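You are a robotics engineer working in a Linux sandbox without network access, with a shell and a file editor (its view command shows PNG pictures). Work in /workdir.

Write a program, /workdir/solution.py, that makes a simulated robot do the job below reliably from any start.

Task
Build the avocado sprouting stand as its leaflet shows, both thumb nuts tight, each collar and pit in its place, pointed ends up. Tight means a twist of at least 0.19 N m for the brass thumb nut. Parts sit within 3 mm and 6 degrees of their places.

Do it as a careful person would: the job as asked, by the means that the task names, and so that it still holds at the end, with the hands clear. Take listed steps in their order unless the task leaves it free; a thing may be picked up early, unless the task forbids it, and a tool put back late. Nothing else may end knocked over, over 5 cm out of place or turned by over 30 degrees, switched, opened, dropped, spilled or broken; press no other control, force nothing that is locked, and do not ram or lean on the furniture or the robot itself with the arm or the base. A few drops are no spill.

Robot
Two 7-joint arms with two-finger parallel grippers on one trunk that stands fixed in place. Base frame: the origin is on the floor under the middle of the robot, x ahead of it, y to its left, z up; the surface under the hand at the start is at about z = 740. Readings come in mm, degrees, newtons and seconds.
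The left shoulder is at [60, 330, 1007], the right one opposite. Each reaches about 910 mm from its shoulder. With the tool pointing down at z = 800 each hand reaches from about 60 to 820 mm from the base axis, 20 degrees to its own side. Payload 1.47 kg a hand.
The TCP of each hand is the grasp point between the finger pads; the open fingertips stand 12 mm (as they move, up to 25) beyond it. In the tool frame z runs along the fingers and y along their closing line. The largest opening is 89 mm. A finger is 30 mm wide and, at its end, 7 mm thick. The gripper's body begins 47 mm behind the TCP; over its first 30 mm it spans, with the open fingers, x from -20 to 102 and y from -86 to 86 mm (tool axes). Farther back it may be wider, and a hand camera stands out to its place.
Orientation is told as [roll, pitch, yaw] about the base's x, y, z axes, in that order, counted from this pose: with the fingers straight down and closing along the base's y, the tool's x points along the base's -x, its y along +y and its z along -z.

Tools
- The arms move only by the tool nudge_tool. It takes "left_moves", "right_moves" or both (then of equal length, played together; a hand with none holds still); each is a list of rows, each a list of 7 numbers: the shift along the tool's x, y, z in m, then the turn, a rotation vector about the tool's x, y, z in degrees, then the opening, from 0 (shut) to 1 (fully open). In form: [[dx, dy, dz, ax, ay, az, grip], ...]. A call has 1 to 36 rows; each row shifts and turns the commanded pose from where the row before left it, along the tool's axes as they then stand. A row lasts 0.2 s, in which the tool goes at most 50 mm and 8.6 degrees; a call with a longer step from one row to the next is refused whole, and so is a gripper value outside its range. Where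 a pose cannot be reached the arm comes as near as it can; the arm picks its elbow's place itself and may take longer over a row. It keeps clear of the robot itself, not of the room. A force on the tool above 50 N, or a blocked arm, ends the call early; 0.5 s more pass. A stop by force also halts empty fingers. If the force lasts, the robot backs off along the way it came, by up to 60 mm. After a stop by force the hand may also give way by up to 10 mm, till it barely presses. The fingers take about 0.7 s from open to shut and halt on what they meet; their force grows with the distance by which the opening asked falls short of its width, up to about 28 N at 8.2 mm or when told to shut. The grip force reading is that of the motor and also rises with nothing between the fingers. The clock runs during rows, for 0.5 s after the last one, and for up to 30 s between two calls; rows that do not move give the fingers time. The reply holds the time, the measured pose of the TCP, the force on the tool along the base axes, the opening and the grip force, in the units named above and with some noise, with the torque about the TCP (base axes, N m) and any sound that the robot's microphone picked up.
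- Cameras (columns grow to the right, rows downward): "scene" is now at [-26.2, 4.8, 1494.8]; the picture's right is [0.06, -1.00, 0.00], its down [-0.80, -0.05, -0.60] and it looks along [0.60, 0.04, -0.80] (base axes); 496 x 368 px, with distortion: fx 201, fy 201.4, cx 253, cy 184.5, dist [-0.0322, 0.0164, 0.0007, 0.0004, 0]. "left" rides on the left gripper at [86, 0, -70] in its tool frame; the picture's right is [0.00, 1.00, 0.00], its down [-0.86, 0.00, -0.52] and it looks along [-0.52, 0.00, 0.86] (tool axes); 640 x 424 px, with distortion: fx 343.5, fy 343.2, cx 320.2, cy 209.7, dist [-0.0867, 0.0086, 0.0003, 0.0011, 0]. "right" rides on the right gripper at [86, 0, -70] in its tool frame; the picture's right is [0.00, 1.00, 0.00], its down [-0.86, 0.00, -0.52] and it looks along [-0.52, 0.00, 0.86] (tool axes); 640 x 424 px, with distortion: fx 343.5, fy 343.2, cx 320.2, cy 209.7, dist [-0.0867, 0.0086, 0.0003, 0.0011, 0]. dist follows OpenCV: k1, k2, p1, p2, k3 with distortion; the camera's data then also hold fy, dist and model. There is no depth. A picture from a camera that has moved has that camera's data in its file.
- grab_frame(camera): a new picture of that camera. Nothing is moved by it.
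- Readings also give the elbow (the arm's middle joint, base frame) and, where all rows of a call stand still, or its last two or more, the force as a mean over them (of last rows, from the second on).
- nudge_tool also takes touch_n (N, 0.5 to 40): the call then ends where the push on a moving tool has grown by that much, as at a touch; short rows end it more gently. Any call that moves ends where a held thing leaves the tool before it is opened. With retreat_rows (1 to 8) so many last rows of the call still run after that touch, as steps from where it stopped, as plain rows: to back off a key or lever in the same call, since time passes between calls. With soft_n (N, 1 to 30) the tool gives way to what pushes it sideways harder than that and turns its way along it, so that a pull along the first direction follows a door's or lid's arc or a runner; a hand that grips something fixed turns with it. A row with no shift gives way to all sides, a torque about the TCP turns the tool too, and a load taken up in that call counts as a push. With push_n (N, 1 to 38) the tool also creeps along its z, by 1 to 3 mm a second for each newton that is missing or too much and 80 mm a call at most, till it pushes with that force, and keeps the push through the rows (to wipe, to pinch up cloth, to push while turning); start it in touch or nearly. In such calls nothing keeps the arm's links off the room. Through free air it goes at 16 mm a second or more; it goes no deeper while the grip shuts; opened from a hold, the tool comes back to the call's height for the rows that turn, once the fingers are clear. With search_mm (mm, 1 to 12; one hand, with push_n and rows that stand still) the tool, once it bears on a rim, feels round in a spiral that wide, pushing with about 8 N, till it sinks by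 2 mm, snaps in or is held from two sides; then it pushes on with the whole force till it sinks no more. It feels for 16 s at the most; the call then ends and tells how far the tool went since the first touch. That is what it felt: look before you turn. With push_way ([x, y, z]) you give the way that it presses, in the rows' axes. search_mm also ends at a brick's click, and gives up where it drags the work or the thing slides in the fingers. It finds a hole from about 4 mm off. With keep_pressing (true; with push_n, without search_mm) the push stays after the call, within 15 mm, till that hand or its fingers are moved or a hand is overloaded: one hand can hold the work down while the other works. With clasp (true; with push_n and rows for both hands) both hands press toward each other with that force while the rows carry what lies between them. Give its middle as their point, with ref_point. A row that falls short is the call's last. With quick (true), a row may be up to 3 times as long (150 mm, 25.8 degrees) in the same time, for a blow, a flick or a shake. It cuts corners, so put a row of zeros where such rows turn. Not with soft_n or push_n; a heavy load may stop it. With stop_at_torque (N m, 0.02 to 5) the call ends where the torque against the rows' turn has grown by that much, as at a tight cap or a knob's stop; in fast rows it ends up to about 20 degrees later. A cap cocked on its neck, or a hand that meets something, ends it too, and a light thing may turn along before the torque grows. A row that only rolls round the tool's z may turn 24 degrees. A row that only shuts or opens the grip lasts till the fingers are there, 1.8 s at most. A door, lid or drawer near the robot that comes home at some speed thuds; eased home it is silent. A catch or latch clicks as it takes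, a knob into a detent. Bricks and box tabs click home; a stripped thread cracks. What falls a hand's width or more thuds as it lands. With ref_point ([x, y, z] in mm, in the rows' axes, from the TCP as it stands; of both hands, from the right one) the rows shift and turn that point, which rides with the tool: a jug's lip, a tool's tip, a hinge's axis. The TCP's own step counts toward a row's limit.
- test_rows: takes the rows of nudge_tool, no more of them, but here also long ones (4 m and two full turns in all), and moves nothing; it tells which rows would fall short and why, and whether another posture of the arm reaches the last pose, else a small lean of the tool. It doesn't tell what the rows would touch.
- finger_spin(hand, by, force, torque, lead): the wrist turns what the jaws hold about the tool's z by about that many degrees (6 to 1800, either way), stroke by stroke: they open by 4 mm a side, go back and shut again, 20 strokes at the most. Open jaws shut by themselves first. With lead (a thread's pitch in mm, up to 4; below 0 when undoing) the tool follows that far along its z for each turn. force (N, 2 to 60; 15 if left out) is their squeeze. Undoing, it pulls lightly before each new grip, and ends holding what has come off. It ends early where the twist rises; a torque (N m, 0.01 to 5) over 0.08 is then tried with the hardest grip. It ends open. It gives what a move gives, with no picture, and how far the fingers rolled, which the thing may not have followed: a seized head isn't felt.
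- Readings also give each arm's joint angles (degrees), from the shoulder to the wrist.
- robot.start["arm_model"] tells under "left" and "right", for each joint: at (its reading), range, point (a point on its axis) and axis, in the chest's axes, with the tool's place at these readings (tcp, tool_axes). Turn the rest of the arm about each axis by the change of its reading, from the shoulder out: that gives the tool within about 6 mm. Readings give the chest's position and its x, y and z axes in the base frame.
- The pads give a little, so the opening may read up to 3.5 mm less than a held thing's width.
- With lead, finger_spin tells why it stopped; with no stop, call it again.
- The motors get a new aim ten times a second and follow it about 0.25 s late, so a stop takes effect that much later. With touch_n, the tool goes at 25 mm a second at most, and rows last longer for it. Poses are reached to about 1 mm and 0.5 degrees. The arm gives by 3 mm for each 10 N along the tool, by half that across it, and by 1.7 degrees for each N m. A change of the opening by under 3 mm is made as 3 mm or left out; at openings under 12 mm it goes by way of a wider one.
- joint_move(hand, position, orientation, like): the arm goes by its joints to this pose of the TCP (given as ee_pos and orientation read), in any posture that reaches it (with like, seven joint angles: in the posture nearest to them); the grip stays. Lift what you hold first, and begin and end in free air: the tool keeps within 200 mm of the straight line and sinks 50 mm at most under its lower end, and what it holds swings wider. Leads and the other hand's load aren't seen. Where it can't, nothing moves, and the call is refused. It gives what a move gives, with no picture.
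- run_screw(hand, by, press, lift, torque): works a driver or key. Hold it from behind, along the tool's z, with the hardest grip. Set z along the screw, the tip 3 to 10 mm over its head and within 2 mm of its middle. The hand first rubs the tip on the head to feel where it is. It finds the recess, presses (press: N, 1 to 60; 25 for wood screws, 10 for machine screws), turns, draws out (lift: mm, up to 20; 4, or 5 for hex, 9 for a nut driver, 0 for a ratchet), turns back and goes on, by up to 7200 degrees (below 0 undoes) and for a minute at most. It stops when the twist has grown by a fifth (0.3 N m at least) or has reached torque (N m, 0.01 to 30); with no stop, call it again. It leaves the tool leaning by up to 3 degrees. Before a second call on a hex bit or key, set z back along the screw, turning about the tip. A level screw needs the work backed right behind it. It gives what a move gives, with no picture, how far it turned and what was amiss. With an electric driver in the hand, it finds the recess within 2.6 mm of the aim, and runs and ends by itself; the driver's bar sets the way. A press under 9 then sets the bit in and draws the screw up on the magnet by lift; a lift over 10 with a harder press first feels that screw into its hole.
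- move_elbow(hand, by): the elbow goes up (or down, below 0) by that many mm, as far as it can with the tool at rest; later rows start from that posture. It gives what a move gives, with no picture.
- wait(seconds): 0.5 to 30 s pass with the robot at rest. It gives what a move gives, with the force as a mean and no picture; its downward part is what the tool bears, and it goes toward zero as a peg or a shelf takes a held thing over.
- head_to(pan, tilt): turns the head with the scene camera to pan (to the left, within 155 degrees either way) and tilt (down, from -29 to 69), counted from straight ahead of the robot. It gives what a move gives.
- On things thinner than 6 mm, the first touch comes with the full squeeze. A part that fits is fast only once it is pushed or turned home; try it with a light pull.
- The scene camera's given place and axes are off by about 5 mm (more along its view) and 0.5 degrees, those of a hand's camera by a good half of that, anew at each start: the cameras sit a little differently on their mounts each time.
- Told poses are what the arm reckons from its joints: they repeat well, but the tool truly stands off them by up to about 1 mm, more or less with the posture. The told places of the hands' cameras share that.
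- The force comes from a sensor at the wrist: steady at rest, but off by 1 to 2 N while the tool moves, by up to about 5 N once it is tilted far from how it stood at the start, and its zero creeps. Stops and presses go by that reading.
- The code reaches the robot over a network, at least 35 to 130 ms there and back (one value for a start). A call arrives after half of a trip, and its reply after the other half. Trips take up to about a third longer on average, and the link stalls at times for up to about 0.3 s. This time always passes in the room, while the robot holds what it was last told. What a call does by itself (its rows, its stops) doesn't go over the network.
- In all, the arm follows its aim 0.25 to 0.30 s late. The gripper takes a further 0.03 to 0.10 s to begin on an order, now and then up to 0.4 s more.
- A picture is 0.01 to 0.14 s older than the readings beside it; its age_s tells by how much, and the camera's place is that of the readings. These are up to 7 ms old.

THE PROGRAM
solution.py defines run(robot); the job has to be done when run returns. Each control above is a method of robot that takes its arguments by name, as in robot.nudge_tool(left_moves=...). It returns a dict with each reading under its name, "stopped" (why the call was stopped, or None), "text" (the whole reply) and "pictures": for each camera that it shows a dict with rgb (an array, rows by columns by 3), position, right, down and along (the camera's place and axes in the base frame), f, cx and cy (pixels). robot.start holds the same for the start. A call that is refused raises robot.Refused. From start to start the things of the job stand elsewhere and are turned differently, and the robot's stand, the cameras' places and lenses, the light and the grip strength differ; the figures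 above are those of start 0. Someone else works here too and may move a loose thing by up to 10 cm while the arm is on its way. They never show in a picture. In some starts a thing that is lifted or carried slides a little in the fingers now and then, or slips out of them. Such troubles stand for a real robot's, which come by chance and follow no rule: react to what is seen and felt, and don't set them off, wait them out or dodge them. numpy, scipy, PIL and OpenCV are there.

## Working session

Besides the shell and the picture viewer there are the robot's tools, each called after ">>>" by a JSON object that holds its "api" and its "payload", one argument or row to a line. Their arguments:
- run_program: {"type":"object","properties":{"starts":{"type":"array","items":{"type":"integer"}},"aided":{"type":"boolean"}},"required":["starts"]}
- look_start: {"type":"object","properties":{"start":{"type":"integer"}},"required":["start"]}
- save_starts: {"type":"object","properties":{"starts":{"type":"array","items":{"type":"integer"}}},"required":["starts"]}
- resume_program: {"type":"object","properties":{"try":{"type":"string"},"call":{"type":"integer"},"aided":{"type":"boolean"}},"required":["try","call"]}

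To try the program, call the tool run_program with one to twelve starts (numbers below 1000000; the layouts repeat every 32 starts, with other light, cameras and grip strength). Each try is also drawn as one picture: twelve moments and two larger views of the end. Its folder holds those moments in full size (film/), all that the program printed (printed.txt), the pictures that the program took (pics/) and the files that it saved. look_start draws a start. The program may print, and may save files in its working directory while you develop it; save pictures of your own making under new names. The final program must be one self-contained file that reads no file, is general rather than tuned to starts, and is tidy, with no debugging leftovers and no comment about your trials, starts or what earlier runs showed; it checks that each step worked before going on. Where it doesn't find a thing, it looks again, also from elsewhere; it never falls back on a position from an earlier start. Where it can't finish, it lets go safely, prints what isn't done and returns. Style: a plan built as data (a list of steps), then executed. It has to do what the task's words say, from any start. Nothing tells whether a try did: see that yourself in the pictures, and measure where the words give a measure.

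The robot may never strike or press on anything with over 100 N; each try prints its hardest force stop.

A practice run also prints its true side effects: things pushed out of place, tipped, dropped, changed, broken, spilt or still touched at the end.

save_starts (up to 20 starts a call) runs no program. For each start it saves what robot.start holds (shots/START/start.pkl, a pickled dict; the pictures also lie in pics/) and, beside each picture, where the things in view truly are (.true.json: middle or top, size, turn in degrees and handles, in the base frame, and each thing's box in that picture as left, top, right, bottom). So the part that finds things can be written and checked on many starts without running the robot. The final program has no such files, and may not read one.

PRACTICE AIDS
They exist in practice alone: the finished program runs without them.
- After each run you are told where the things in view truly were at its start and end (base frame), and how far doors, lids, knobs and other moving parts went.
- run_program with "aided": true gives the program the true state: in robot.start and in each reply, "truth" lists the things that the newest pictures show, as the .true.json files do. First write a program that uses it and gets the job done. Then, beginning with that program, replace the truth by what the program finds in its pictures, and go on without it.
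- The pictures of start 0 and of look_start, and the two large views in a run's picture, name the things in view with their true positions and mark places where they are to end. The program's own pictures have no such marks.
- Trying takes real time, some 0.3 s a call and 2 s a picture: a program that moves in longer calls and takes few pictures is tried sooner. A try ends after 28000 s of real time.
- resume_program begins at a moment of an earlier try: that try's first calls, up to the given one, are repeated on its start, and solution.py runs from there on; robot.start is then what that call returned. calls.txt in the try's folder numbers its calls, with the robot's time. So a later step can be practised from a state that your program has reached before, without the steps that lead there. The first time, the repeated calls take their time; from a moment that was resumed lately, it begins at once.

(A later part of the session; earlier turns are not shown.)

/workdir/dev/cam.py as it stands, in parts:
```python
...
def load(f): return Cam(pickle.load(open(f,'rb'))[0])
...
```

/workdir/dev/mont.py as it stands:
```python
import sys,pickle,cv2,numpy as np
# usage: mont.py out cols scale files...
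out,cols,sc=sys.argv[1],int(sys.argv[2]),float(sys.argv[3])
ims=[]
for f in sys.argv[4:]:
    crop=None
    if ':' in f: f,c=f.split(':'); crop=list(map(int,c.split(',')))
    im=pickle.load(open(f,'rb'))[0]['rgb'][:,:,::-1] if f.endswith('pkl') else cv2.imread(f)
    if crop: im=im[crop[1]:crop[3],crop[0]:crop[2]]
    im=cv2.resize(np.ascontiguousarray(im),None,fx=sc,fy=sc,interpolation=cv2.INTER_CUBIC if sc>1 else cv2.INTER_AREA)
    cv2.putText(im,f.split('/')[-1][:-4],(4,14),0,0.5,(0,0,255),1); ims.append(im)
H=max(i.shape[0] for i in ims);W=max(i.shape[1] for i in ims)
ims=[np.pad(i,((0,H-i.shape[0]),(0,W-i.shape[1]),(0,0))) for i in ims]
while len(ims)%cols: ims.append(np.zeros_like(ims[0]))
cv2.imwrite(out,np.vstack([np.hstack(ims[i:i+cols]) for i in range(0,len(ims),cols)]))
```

View /workdir/pics/m.png

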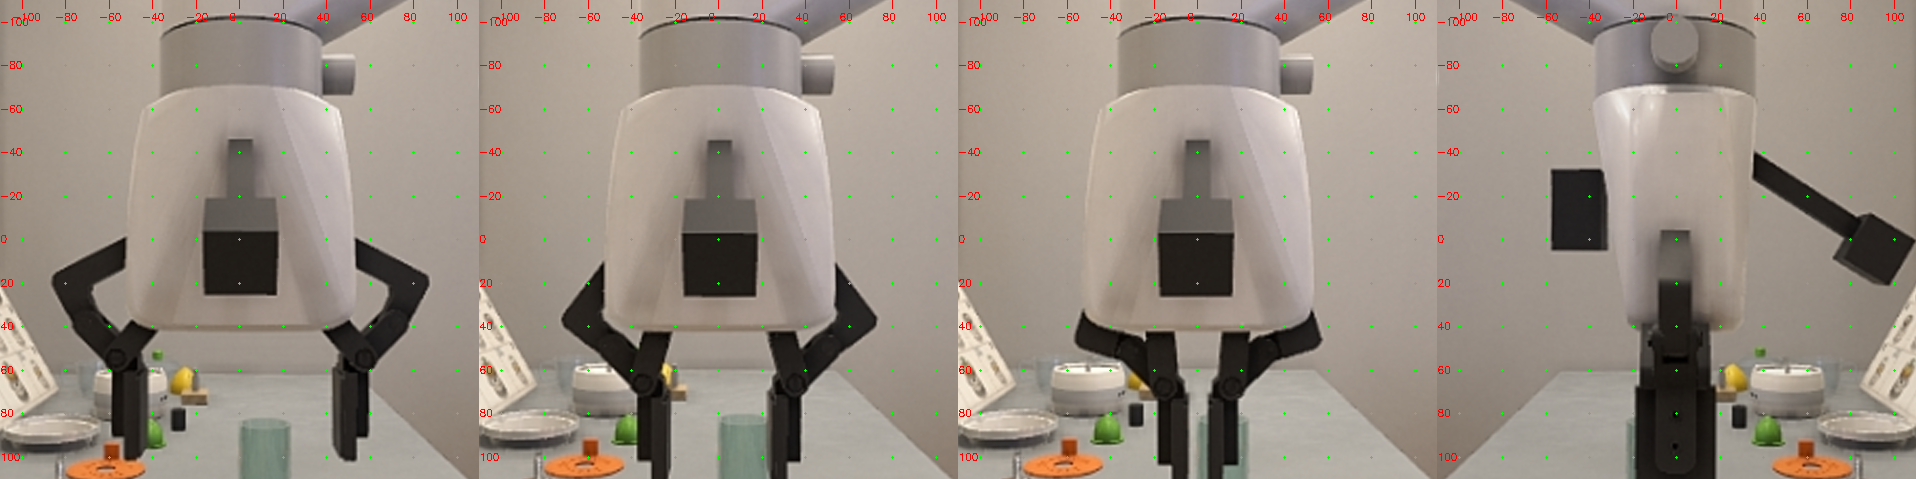

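```bash
cd /workdir
cat > dev/truth.py <<'E'
import json,numpy as np
def layout(s):
    th={}
    for c in ['scene','left','right']:
        for t in json.load(open(f'/workdir/shots/{s%32}/pics/000_{c}.true.json'))['things']:
            th[(t['name'],tuple(t['centre']))]=t
    return list(th.values())
def named(L,key): return [t for t in L if key in t['name']]
E
python3 - <<'E'
import sys; sys.path.insert(0,'/workdir/dev')
from truth import *
for key in ['base','post','rail','glass','nut','collar','bare','sprouted','leafy','stake']:
    A=np.array([t['centre'] for s in range(32) for t in named(layout(s),key)])
    Bs=np.array([np.array(t['centre'])-named(layout(s),'base')[0]['centre'] for s in range(32) for t in named(layout(s),key)])
    d=np.minimum(np.hypot(A[:,0]-60,A[:,1]-330),np.hypot(A[:,0]-60,A[:,1]+330))
    print(key,len(A),A.min(0),A.max(0),'rel y',Bs[:,1].min(),Bs[:,1].max(),'dist',np.sort(d)[-6:].round())
print('socket reach (best arm):')
o=[]
for s in range(32):
    b=named(layout(s),'base')[0]; y=np.radians(b['yaw']); e=np.array([np.cos(y),np.sin(y)])
    o.append((s,[int(min(np.hypot(*(np.array(b['centre'][:2])+k*130*e-[60,sy])) for sy in (330,-330))) for k in (-1,0,1)]))
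print(o)
import cv2
im=np.full((800,1300,3),255,np.uint8)
col={'base':(0,0,0),'post':(0,60,120),'rail':(0,0,255),'glass':(200,200,0),'nut':(0,160,200),'collar':(255,0,0),'bare':(255,0,255),'leafy':(0,200,0),'stake':(120,120,120)}
f=lambda c:(int(650-c[1]),int(1050-c[0]))
for s in range(32):
    for k,c in col.items():
        for t in named(layout(s),k):
            cv2.circle(im,f(t['centre']),4,c,-1)
            if k=='leafy':
                y=np.radians(t['yaw']); e=np.array([np.sin(y),-np.cos(y),0])*79
                cv2.arrowedLine(im,f(t['centre']-e),f(t['centre']+e),c,1,tipLength=0.08); cv2.putText(im,str(s),f(t['centre']),0,0.5,(0,0,0),1)
for sy in (330,-330):
    for r in (720,800): cv2.circle(im,f((60,sy)),r,(180,180,180),1)
cv2.imwrite('/workdir/pics/m.png',im)
E
```

```text
base 32 [ 625. -124.  751.] [716. 190. 751.] rel y 0.0 0.0 dist [670. 671. 678. 681. 683. 687.]
post 64 [392. -15. 791.] [651. 447. 791.] rel y 95.0 336.0 dist [525. 534. 563. 569. 582. 592.]
rail 32 [ 392. -292.  744.] [558. 145. 762.] rel y -289.0 150.0 dist [508. 513. 535. 541. 545. 580.]
glass 96 [ 303. -185.  790.] [807. 482. 790.] rel y -116.0 423.0 dist [742. 742. 742. 746. 747. 755.]
nut 64 [338. -89. 748.] [781. 534. 748.] rel y -20.0 442.0 dist [667. 672. 679. 725. 739. 744.]
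collar 96 [ 345. -456.  749.] [867.  84. 749.] rel y -414.0 5.0 dist [757. 766. 769. 781. 796. 807.]
bare 32 [ 678. -392.  809.] [752. -85. 809.] rel y -360.0 -207.0 dist [696. 696. 696. 698. 700. 724.]
sprouted 32 [ 675. -451.  807.] [ 760. -145.  807.] rel y -420.0 -267.0 dist [690. 691. 692. 693. 700. 706.]
leafy 32 [ 395. -478.  753.] [938. 155. 764.] rel y -460.0 112.0 dist [762. 764. 778. 780. 781. 892.]
stake 32 [ 672. -486.  852.] [ 765. -180.  852.] rel y -455.0 -303.0 dist [692. 693. 696. 697. 699. 705.]
socket reach (best arm):
[(0, [610, 660, 633]), (1, [608, 660, 607]), (2, [623, 670, 621]), (3, [596, 633, 653]), (4, [599, 656, 622]), (5, [602, 661, 612]), (6, [619, 666, 611]), (7, [655, 606, 575]), (8, [643, 670, 610]), (9, [607, 653, 633]), (10, [607, 653, 633]), (11, [611, 660, 628]), (12, [613, 678, 698]), (13, [614, 681, 648]), (14, [625, 630, 597]), (15, [665, 682, 623]), (16, [662, 625, 592]), (17, [619, 628, 583]), (18, [607, 663, 645]), (19, [609, 662, 611]), (20, [620, 651, 615]), (21, [598, 647, 618]), (22, [608, 639, 629]), (23, [588, 623, 643]), (24, [607, 653, 633]), (25, [622, 667, 616]), (26, [665, 662, 598]), (27, [596, 633, 653]), (28, [595, 646, 621]), (29, [607, 651, 599]), (30, [676, 687, 718]), (31, [586, 602, 645])]
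```

View /workdir/pics/m.png

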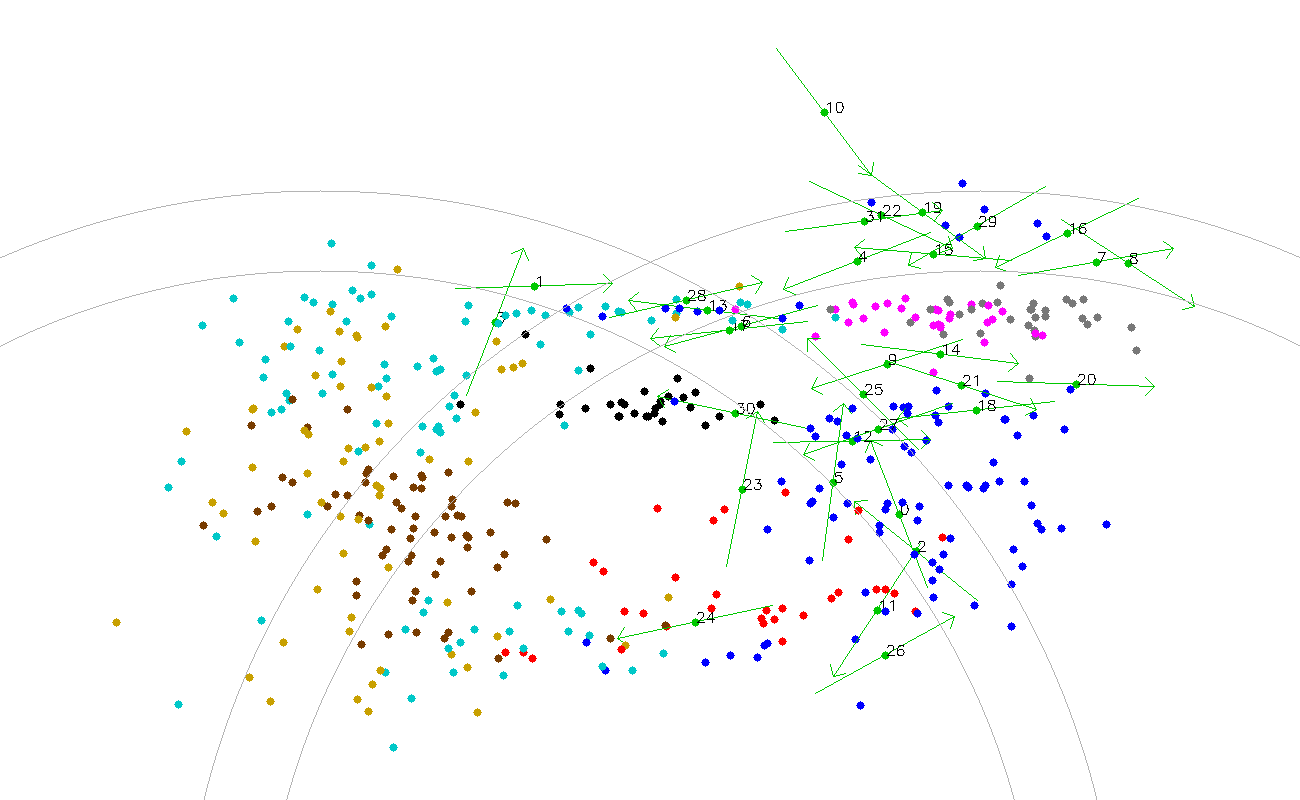

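```bash
cd /workdir; mkdir -p src; cat > src/10_geometry.py <<'E'
# ---------------------------------------------------------------- geometry

TOOL_DOWN = np.diag([-1.0, 1.0, -1.0])
UP = np.array([0.0, 0.0, 1.0])


class Trouble(Exception):
    """A step did not work out."""


def unit(v):
    return v / np.maximum(np.linalg.norm(v, axis=-1, keepdims=True), 1e-9)


def wrap(angle, period=360.0):
    return (angle + period / 2) % period - period / 2


def heading(v):
    return math.degrees(math.atan2(v[1], v[0]))


def compass(yaw):
    return np.array([math.cos(math.radians(yaw)), math.sin(math.radians(yaw)), 0.0])


def angle_between(a, b):
    return math.degrees(math.acos(np.clip(unit(a) @ unit(b), -1.0, 1.0)))


def rotation(vector):
    """The rotation matrix of a rotation vector in degrees."""
    return cv2.Rodrigues(np.radians(np.array(vector, float)))[0]


def rotation_vector(matrix):
    return Rotation.from_matrix(matrix).as_rotvec(degrees=True)


def swing(a, b):
    """The smallest rotation that takes direction a to direction b."""
    return rotation(unit(np.cross(a, b)) * angle_between(a, b))


def frame(position=(0, 0, 0), turn=None):
    pose = np.eye(4)
    pose[:3, 3] = position
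    if turn is not None:
        pose[:3, :3] = turn
    return pose


def flat(x, y, z, yaw=0.0):
    return frame((x, y, z), rotation((0, 0, yaw)))


def offset(six):
    """A pose from a shift (mm) and a rotation vector (degrees)."""
    return frame(six[:3], rotation(six[3:]))


def inverse(pose):
    return frame(-pose[:3, :3].T @ pose[:3, 3], pose[:3, :3].T)


def moved(pose, points):
    return np.asarray(points, float) @ pose[:3, :3].T + pose[:3, 3]


def shifted(pose, by):
    return frame(pose[:3, 3] + by, pose[:3, :3])


def gap(a, b):
    """The level distance between two poses."""
    return float(np.linalg.norm(a[:2, 3] - b[:2, 3]))


def tilt(pose):
    return angle_between(pose[:3, 2], UP)


def tool_turn(yaw, pitch=0.0, roll=0.0):
    """A tool orientation. A positive pitch lifts the camera's side and aims the fingers that way."""
    return rotation((0, 0, yaw)) @ rotation((roll, pitch, 0)) @ TOOL_DOWN


def tool_angles(turn):
    """The yaw, pitch and roll that tool_turn takes."""
    yaw = heading((swing(turn[:, 2], -UP) @ turn @ TOOL_DOWN)[:, 0])
    roll, pitch, _ = rotation_vector(rotation((0, 0, -yaw)) @ turn @ TOOL_DOWN)
    return np.array([yaw, pitch, roll])


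def ring(radius, z, centre=(0.0, 0.0), count=32):
    a = np.arange(count) * 2 * np.pi / count
    return np.c_[centre[0] + radius * np.cos(a), centre[1] + radius * np.sin(a), np.full(count, float(z))]


def rectangle(half_x, half_y, z, centre=(0.0, 0.0)):
    return np.array([[centre[0] + i * half_x, centre[1] + j * half_y, z]
                     for i, j in ((1, -1), (1, 1), (-1, 1), (-1, -1))], float)


def lattice(xs, ys, zs, spacing=1e9):
    """Points over the surface of a box; by default its corners."""
    axes = [np.linspace(lo, hi, max(2, int(math.ceil(abs(hi - lo) / spacing)) + 1)) for lo, hi in (xs, ys, zs)]
    points = np.stack(np.meshgrid(*axes, indexing="ij"), -1)
    outer = np.ones(points.shape[:3], bool)
    outer[1:-1, 1:-1, 1:-1] = False
    return points[outer]
E
cat > src/00_head.py <<'E'
"""Build the avocado sprouting stand as its leaflet shows."""

import math

import cv2
import numpy as np
from scipy import ndimage
from scipy.optimize import least_squares
from scipy.spatial.transform import Rotation
E
cat > dev/collect.py <<'E'
import pickle
SHOULDER={'left':np.array([60.,330,1007]),'right':np.array([60.,-330,1007])}
class H:
    def __init__(s,robot,name):
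        s.r=robot; s.n=name; s.last=robot.start; s.aim=s.pose(); s.grip=1.0
    def pose(s):
        return frame(s.last[s.n+'_ee_pos'],Rotation.from_euler('xyz',s.last[s.n+'_orientation'],degrees=True).as_matrix()@TOOL_DOWN)
    def turn(s,T):
        return wrap(tool_angles(T[:3,:3])[0]-heading(T[:3,3]-SHOULDER[s.n])-180)
    def go(s,T,grip=None):
        if grip is not None: s.grip=grip
        A=s.aim; a=tool_angles(A[:3,:3]); b=tool_angles(T[:3,:3])
        b[0]=a[0]+s.turn(T)-s.turn(A)+wrap(heading(T[:3,3]-SHOULDER[s.n])-heading(A[:3,3]-SHOULDER[s.n]))
        n=int(max(1,np.ceil(np.linalg.norm(T[:3,3]-A[:3,3])/45),np.ceil(np.linalg.norm(b-a)/8.3)))
        rows=[];P=A
        for i in range(1,n+1):
            Q=frame(A[:3,3]+(T[:3,3]-A[:3,3])*i/n,tool_turn(*(a+(b-a)*i/n))); D=inverse(P)@Q; P=Q
            rows.append(list(D[:3,3]/1000)+list(rotation_vector(D[:3,:3]))+[s.grip])
        rows.append([0]*6+[s.grip])
        for i in range(0,len(rows),36): s.last=s.r.nudge_tool(**{s.n+'_moves':rows[i:i+36]})
        s.aim=T; e=inverse(T)@s.pose()
        if np.linalg.norm(e[:3,3])>2.5 or np.linalg.norm(rotation_vector(e[:3,:3]))>1.5:
            print('short',s.n,T[:3,3].round(),b.round(),e[:3,3].round(1),s.last['stopped'],s.last[s.n+'_joint angles']); s.aim=s.pose()
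    def snap(s,name,cam=None):
        f=s.r.grab_frame(camera=cam or s.n)
        pickle.dump((f['pictures'][cam or s.n],None,{k:v for k,v in s.last.items() if k!='pictures'}),open(name+'.pkl','wb'))
    def view(s,cam_pos,yaw,pitch,name):
        R=tool_turn(yaw,pitch); s.go(frame(np.array(cam_pos)-R@[86,0,-70],R)); s.snap(name)
def run(robot):
    L,Rr=H(robot,'left'),H(robot,'right')
    base=np.array([t for t in robot.start['truth'] if 'base' in t['name']][0]['centre'])
    for h,sg in ((L,1),(Rr,-1)):
        h.view([450,330*sg,1150],180,31,h.n+'_near')
    L.snap('scene','scene')
    for h,sg in ((L,1),(Rr,-1)):
        h.view([740,330*sg,1150],180,31,h.n+'_far')
        h.view([690,50*sg,1150],180,31,h.n+'_midfar')
        S=SHOULDER[h.n]; d=base-S; d[2]=0; dist=np.linalg.norm(d); p=S+unit(d)*min(dist,670); p[2]=960; az=heading(d)
        for k,t in enumerate((-135,-45,45,135)):
            h.go(frame(p,tool_turn(az+180+t,0)),grip=(1,0.6,0.25,1)[k]); h.snap(f'{h.n}_spin{k}')
        h.view([base[0]-20,base[1]+40*sg,1010],180,31,h.n+'_top')
        h.view([450,50*sg,1150],180,31,h.n+'_midnear')
        h.go(frame([400,400*sg,1050],tool_turn(180,31)))
E
cat src/00_head.py src/10_geometry.py dev/collect.py > solution.py
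```

```text
(no output)
```

>>> {"api": "run_program", "payload": {
  "starts": [33,34],
  "aided": true
}}

```text
start 33: the program ran to its end; ended at 68 s after 39 calls; force stops 0; side effects: none; picture: runs/007_start33/film.png
truly, at the start (base frame, mm): sprouting stand base middle [634.0, 4.0, 751.0], turned -91.0 degrees; stand post middle [581.0, 282.0, 791.0], turned -109.0 degrees; stand post middle [562.0, 229.0, 791.0], turned -109.0 degrees; vase rail middle [398.0, 127.0, 748.0], turned -75.0 degrees; glass vase middle [430.0, 389.0, 790.0], turned -139.0 degrees; white pit collar middle [635.0, -285.0, 749.0], turned 156.0 degrees; bare avocado pit middle [746.0, -203.0, 809.0], turned -89.0 degrees; glass vase middle [756.0, 279.0, 790.0], turned -4.0 degrees; teal pit collar middle [470.0, -282.0, 749.0], turned 123.0 degrees; sprouted avocado pit middle [747.0, -263.0, 807.0], turned -89.0 degrees; glass vase middle [664.0, 272.0, 790.0], turned -86.0 degrees; yellow pit collar middle [533.0, -183.0, 749.0], turned -114.0 degrees; leafy avocado pit middle [764.0, 116.0, 755.0], turned 2.0 degrees; bamboo stake middle [748.0, -299.0, 852.0], turned -89.0 degrees; brass thumb nut middle [583.0, 398.0, 748.0], turned 37.0 degrees; brass thumb nut middle [675.0, 335.0, 748.0], turned -171.0 degrees
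truly, at the end (base frame, mm): sprouting stand base middle [634.0, 4.0, 751.0], turned -91.0 degrees; stand post middle [581.0, 282.0, 791.0], turned -109.0 degrees; stand post middle [562.0, 229.0, 791.0], turned -109.0 degrees; vase rail middle [398.0, 127.0, 748.0], turned -75.0 degrees; glass vase middle [430.0, 389.0, 790.0], turned -139.0 degrees; white pit collar middle [635.0, -285.0, 749.0], turned 156.0 degrees; bare avocado pit middle [746.0, -203.0, 809.0], turned -89.0 degrees; glass vase middle [756.0, 279.0, 790.0], turned -4.0 degrees; teal pit collar middle [470.0, -282.0, 749.0], turned 123.0 degrees; sprouted avocado pit middle [747.0, -263.0, 807.0], turned -89.0 degrees; glass vase middle [664.0, 272.0, 790.0], turned -86.0 degrees; yellow pit collar middle [533.0, -183.0, 749.0], turned -114.0 degrees; leafy avocado pit middle [764.0, 116.0, 755.0], turned 2.0 degrees; bamboo stake middle [748.0, -299.0, 852.0], turned -89.0 degrees; brass thumb nut middle [583.0, 398.0, 748.0], turned 37.0 degrees; brass thumb nut middle [675.0, 335.0, 748.0], turned -171.0 degrees

start 34: the program ran to its end; ended at 44 s after 39 calls; force stops 0; side effects: none; picture: runs/007_start34/film.png
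truly, at the start (base frame, mm): sprouting stand base middle [649.0, -10.0, 751.0], turned -89.0 degrees; stand post middle [522.0, 237.0, 791.0], turned -99.0 degrees; stand post middle [513.0, 182.0, 791.0], turned -99.0 degrees; vase rail middle [442.0, -61.0, 755.0], turned -58.0 degrees; glass vase middle [599.0, 292.0, 790.0], turned -170.0 degrees; white pit collar middle [484.0, -372.0, 749.0], turned -95.0 degrees; bare avocado pit middle [725.0, -290.0, 809.0], turned -97.0 degrees; glass vase middle [402.0, 127.0, 790.0], turned 54.0 degrees; teal pit collar middle [565.0, -316.0, 749.0], turned 146.0 degrees; sprouted avocado pit middle [718.0, -350.0, 807.0], turned -97.0 degrees; glass vase middle [785.0, 279.0, 790.0], turned -165.0 degrees; yellow pit collar middle [745.0, -149.0, 749.0], turned 92.0 degrees; leafy avocado pit middle [499.0, -266.0, 758.0], turned 141.0 degrees; bamboo stake middle [714.0, -385.0, 852.0], turned -97.0 degrees; brass thumb nut middle [339.0, 282.0, 748.0], turned 26.0 degrees; brass thumb nut middle [591.0, 221.0, 748.0], turned -116.0 degrees
truly, at the end (base frame, mm): sprouting stand base middle [649.0, -10.0, 751.0], turned -89.0 degrees; stand post middle [522.0, 237.0, 791.0], turned -99.0 degrees; stand post middle [513.0, 182.0, 791.0], turned -99.0 degrees; vase rail middle [442.0, -61.0, 755.0], turned -58.0 degrees; glass vase middle [599.0, 292.0, 790.0], turned -170.0 degrees; white pit collar middle [484.0, -372.0, 749.0], turned -95.0 degrees; bare avocado pit middle [725.0, -290.0, 809.0], turned -97.0 degrees; glass vase middle [402.0, 127.0, 790.0], turned 54.0 degrees; teal pit collar middle [565.0, -316.0, 749.0], turned 146.0 degrees; sprouted avocado pit middle [718.0, -350.0, 807.0], turned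 -97.0 degrees; glass vase middle [785.0, 279.0, 790.0], turned -165.0 degrees; yellow pit collar middle [745.0, -149.0, 749.0], turned 92.0 degrees; leafy avocado pit middle [499.0, -266.0, 758.0], turned 141.0 degrees; bamboo stake middle [714.0, -385.0, 852.0], turned -97.0 degrees; brass thumb nut middle [339.0, 282.0, 748.0], turned 26.0 degrees; brass thumb nut middle [591.0, 221.0, 748.0], turned -116.0 degrees
short right [ 412. -330. 1046.] [-180.   31.    0.] [  4.5 -13.8  21.3] None [-134.8, -100.1, 35.2, 112.8, 73.1, 155.3, 175.2]
short right [ 702. -330. 1046.] [-180.   31.    0.] [-244.   -14.1 -128.3] None [-134.6, -99.8, 35.5, 112.9, 73.1, 155.2, 175.3]
short right [ 652.  -50. 1046.] [-180.   31.    0.] [-201.2  265.9 -102.5] None [-134.6, -99.8, 35.5, 112.9, 73.1, 155.2, 175.3]
short right [649. -10. 960.] [-286.    0.    0.] [356.1 125.8 -70. ] None [-134.6, -99.8, 35.5, 112.9, 73.1, 155.2, 175.3]
short right [649. -10. 960.] [-196.    0.    0.] [-125.8  356.1  -69.9] None [-134.6, -99.8, 35.5, 112.9, 73.1, 155.2, 175.3]
short right [649. -10. 960.] [-106.    0.    0.] [-356.1 -125.8  -70. ] None [-134.6, -99.8, 35.5, 112.9, 73.1, 155.2, 175.3]
short right [649. -10. 960.] [-16.   0.   0.] [ 125.8 -356.1  -70. ] None [-134.6, -99.8, 35.5, 112.9, 73.1, 155.2, 175.3]
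short right [591. -50. 906.] [-180.   31.    0.] [ -76.8  265.9 -191.1] None [-134.6, -99.8, 35.5, 112.9, 73.1, 155.2, 175.3]
short right [ 412.  -50. 1046.] [-180.   31.    0.] [  4.6 265.9  21.1] None [-134.6, -99.8, 35.5, 112.9, 73.1, 155.2, 175.3]
short right [ 400. -400. 1050.] [-180.   31.    0.] [ 12.9 -84.1  31.1] None [-134.6, -99.8, 35.5, 112.9, 73.1, 155.2, 175.3]
```

```bash
cd /workdir; ls runs; cd runs/*_start34; cat printed.txt; python3 ../../dev/mont.py ../../pics/m.png 3 0.8 left_far.pkl left_midfar.pkl right_far.pkl left_near.pkl right_midnear.pkl right_near.pkl left_spin0.pkl left_spin1.pkl left_spin2.pkl right_spin3.pkl right_top.pkl scene.pkl
```

```text
002_start1
004_start1
005_start1
006_start1
007_start33
007_start34
short right [ 412. -330. 1046.] [-180.   31.    0.] [  4.5 -13.8  21.3] None [-134.8, -100.1, 35.2, 112.8, 73.1, 155.3, 175.2]
short right [ 702. -330. 1046.] [-180.   31.    0.] [-244.   -14.1 -128.3] None [-134.6, -99.8, 35.5, 112.9, 73.1, 155.2, 175.3]
short right [ 652.  -50. 1046.] [-180.   31.    0.] [-201.2  265.9 -102.5] None [-134.6, -99.8, 35.5, 112.9, 73.1, 155.2, 175.3]
short right [649. -10. 960.] [-286.    0.    0.] [356.1 125.8 -70. ] None [-134.6, -99.8, 35.5, 112.9, 73.1, 155.2, 175.3]
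short right [649. -10. 960.] [-196.    0.    0.] [-125.8  356.1  -69.9] None [-134.6, -99.8, 35.5, 112.9, 73.1, 155.2, 175.3]
short right [649. -10. 960.] [-106.    0.    0.] [-356.1 -125.8  -70. ] None [-134.6, -99.8, 35.5, 112.9, 73.1, 155.2, 175.3]
short right [649. -10. 960.] [-16.   0.   0.] [ 125.8 -356.1  -70. ] None [-134.6, -99.8, 35.5, 112.9, 73.1, 155.2, 175.3]
short right [591. -50. 906.] [-180.   31.    0.] [ -76.8  265.9 -191.1] None [-134.6, -99.8, 35.5, 112.9, 73.1, 155.2, 175.3]
short right [ 412.  -50. 1046.] [-180.   31.    0.] [  4.6 265.9  21.1] None [-134.6, -99.8, 35.5, 112.9, 73.1, 155.2, 175.3]
short right [ 400. -400. 1050.] [-180.   31.    0.] [ 12.9 -84.1  31.1] None [-134.6, -99.8, 35.5, 112.9, 73.1, 155.2, 175.3]
```

View /workdir/pics/m.png

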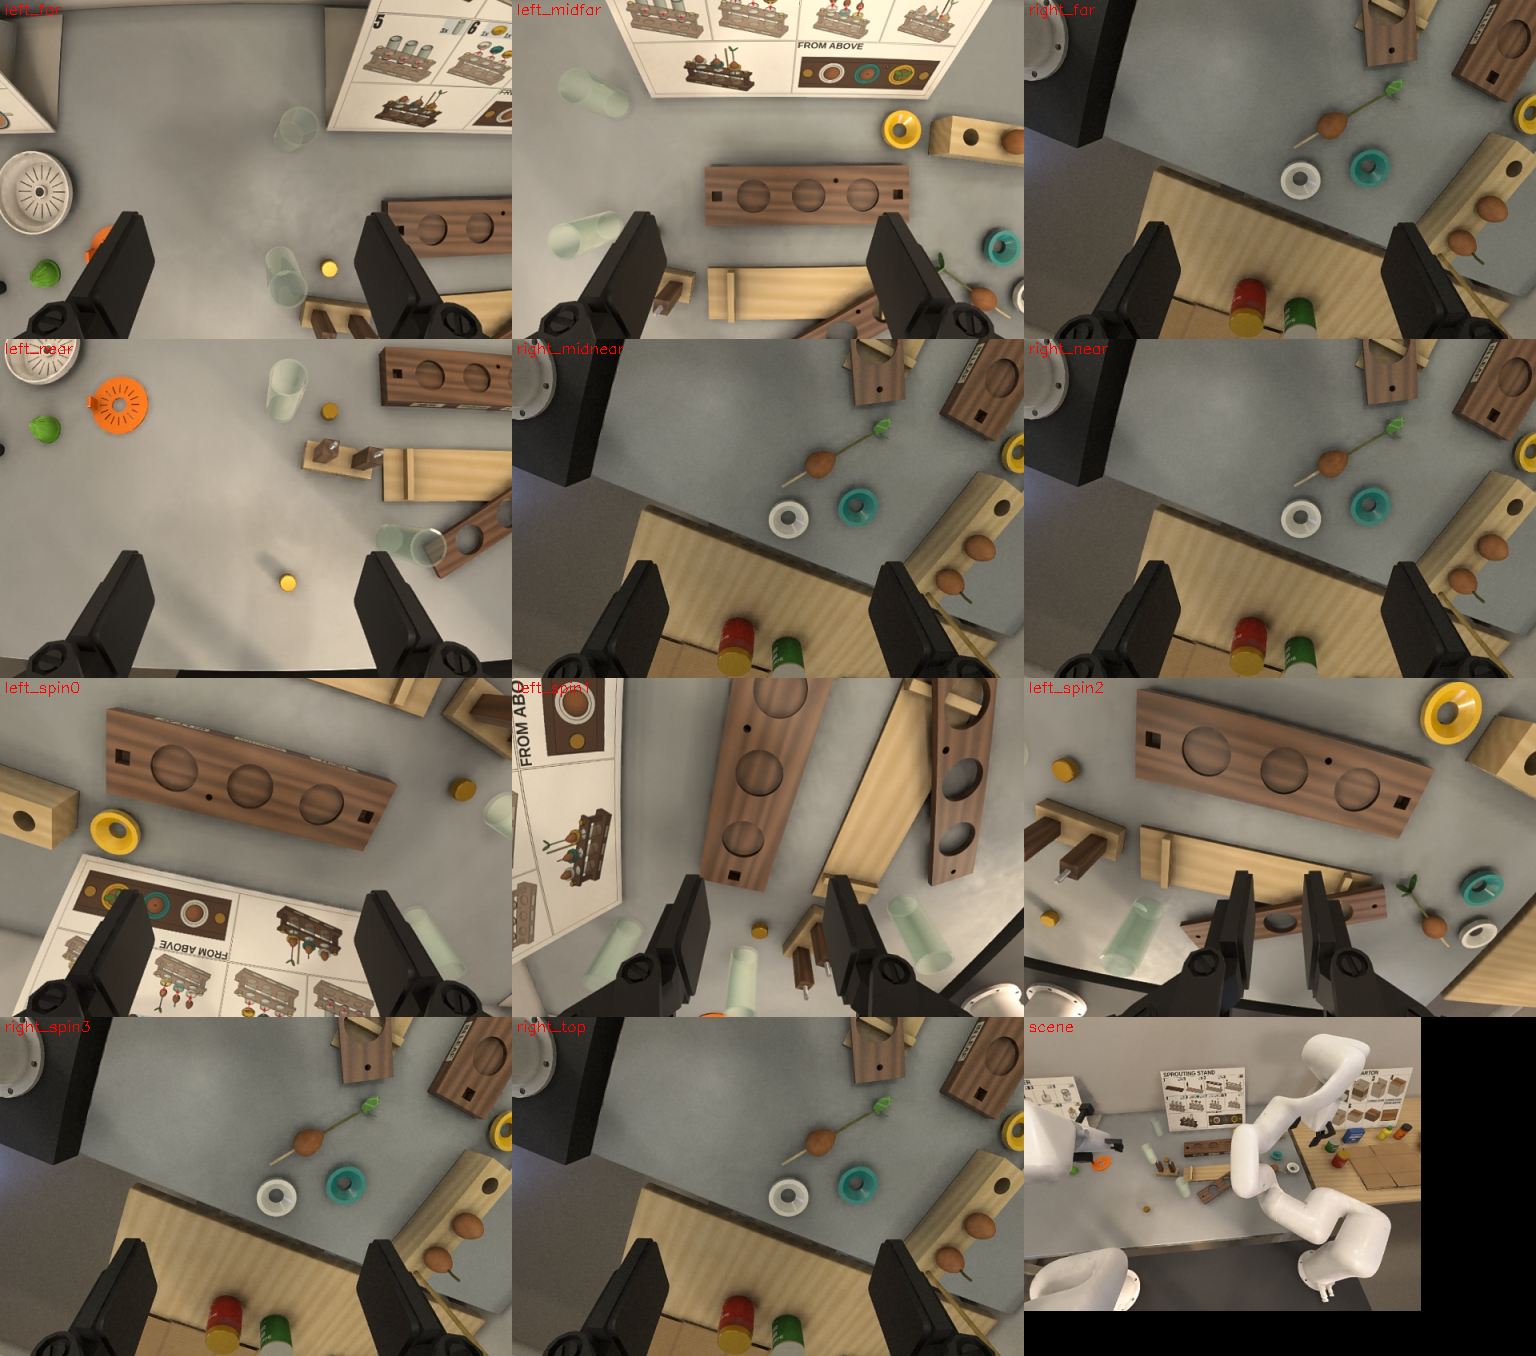

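```bash
cd /workdir; python3 - <<'E'
import pickle
for s in range(0,32):
    st=pickle.load(open(f'/workdir/shots/{s}/start.pkl','rb'))
    if s<14 or s%3==0: print(s,[int(v) for v in st['left_ee_pos']],[int(v) for v in st['left_joint angles']],[int(v) for v in st['right_ee_pos']],[int(v) for v in st['right_joint angles']])
import glob
for f in ['left_near','left_far','left_midfar','left_spin0','left_spin1','left_spin2','left_spin3','left_top','left_midnear']:
    o=[]
    for h in ('left','right'):
        r=pickle.load(open(f'/workdir/runs/007_start33/{f.replace("left",h)}.pkl','rb'))[2]; o+=[r[h+'_joint angles'],[int(v) for v in r[h+'_elbow']]]
    print(f,*o)
print({k:v for k,v in r.items() if 'allow' in k})
E
```

```text
0 [438, 147, 1025] [40, -11, -13, 119, -2, 72, -151] [456, -199, 1005] [96, -33, -64, 120, -30, 77, -136]
1 [431, 166, 1018] [39, -14, -14, 122, -3, 71, -153] [417, -199, 1070] [80, -31, -46, 118, -22, 84, -139]
2 [458, 62, 1019] [29, 0, 4, 107, 0, 71, -146] [504, -316, 981] [85, -25, -74, 119, -25, 70, -157]
3 [406, 222, 1070] [36, -23, -15, 122, -6, 80, -156] [447, -116, 1021] [36, -6, -7, 115, 0, 71, -150]
4 [446, 120, 991] [40, -6, -11, 120, -1, 66, -150] [416, -200, 1024] [79, -31, -48, 125, -23, 77, -138]
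5 [452, 98, 1047] [27, -4, 2, 108, 0, 75, -149] [450, -309, 1027] [66, -30, -51, 123, -24, 78, -155]
6 [424, 184, 1034] [39, -17, -15, 123, -4, 73, -154] [408, -218, 1046] [78, -35, -46, 124, -25, 82, -138]
7 [388, 53, 1072] [35, -9, 4, 110, 0, 79, -140] [476, -396, 999] [86, -57, -66, 118, -50, 92, -147]
8 [389, 42, 1090] [40, -8, 0, 105, 0, 82, -139] [424, -324, 1047] [-64, -39, 48, 124, 28, 84, 153]
9 [436, 154, 1050] [40, -12, -13, 116, -3, 76, -152] [549, -348, 995] [101, -35, -85, 106, -36, 78, -155]
10 [451, 103, 1007] [27, -4, 2, 115, 0, 69, -150] [418, -198, 1086] [80, -30, -45, 115, -21, 87, -139]
11 [437, 149, 1043] [40, -12, -13, 116, -2, 75, -152] [377, -269, 1086] [73, -45, -40, 123, -27, 93, -139]
12 [432, 164, 995] [39, -13, -13, 125, -3, 67, -153] [411, -211, 1068] [79, -33, -45, 120, -23, 85, -139]
13 [445, 125, 995] [40, -7, -11, 120, -1, 67, -150] [401, -231, 1032] [76, -38, -45, 128, -27, 81, -138]
15 [439, 144, 1000] [39, -10, -12, 122, -2, 67, -151] [547, -335, 1016] [101, -31, -85, 104, -31, 79, -156]
18 [461, 27, 1001] [24, 5, 12, 105, -1, 69, -142] [414, -337, 1023] [-60, -38, 45, 129, 26, 80, 153]
21 [384, 73, 1068] [46, -12, -7, 113, -1, 79, -140] [398, -235, 1090] [77, -38, -42, 119, -24, 90, -138]
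24 [448, 112, 1006] [32, -6, -2, 117, 0, 68, -150] [406, -221, 1045] [77, -36, -45, 125, -25, 83, -138]
27 [426, 179, 1072] [38, -16, -14, 116, -4, 80, -153] [427, -177, 1071] [83, -26, -48, 115, -19, 83, -139]
30 [430, 171, 1005] [39, -14, -14, 125, -3, 68, -153] [370, -127, 1078] [60, -22, -22, 119, -8, 82, -138]
left_near [-8.9, -50.5, 7.5, 155.7, 10.6, 43.6, -8.1] [-130, 293, 1234] [10.7, -50.8, -9.1, 155.5, -12.3, 44.3, 9.4] [-130, -374, 1232]
left_far [-12.3, 10.9, 13.2, 103.2, -3.9, 35.1, 2.5] [165, 341, 1284] [14.9, 10.9, -16.0, 103.3, 5.1, 35.3, -3.5] [165, -317, 1285]
left_midfar [13.4, 15.9, 17.9, 95.1, -28.1, 44.9, 45.2] [181, 285, 1275] [36.8, 15.2, -8.9, 95.8, -18.0, 42.8, 39.0] [165, -261, 1275]
left_spin0 [7.7, 48.3, 43.2, 57.1, -30.9, 84.7, -121.6] [297, 262, 1173] [39.9, 44.1, -18.3, 55.9, 12.8, 81.8, 129.5] [254, -189, 1183]
left_spin1 [13.1, 44.5, 30.4, 58.5, -21.0, 81.6, -35.7] [285, 250, 1184] [32.0, 43.0, -3.2, 56.2, 2.2, 80.9, 44.1] [264, -206, 1186]
left_spin2 [21.6, 42.3, 14.5, 58.5, -9.9, 80.3, 49.6] [273, 231, 1189] [24.1, 43.7, 11.7, 55.6, -8.2, 81.7, -41.4] [274, -223, 1183]
left_spin3 [30.2, 41.5, -1.2, 58.6, 0.8, 79.9, 134.5] [261, 213, 1192] [16.4, 45.0, 26.3, 56.3, -18.4, 82.2, -126.9] [284, -239, 1181]
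left_top [25.4, 13.7, 5.9, 119.6, -42.4, 25.3, 66.1] [165, 274, 1279] [45.4, 14.5, -14.0, 119.4, -33.2, 23.5, 60.6] [155, -252, 1278]
left_midnear [32.5, -22.1, 12.9, 134.4, -23.3, 46.9, 58.4] [1, 354, 1298] [55.7, -21.4, -7.4, 133.3, -33.1, 51.0, 65.7] [33, -382, 1299]
{"right joints allow a turn about the tool's z of": [170.0, -260.0]}
```

```bash
cd /workdir
python3 - <<'E'
s=open('/workdir/dev/collect.py').read()
s=s.replace("""        h.view([450,330*sg,1150],180,31,h.n+'_near')
""","""        h.last=robot.joint_move(hand=h.n,position=[412,330*sg,1046],orientation=[0,31,180],like=[0,-50,0,155,0,44,0]); h.aim=h.pose()
        print(h.last['time_s'],h.last[h.n+'_joint angles'],h.last['stopped'])
        h.view([450,330*sg,1150],180,31,h.n+'_near')
""")
open('/workdir/dev/collect.py','w').write(s)
E
cat src/00_head.py src/10_geometry.py dev/collect.py > solution.py
```

```text
(no output)
```

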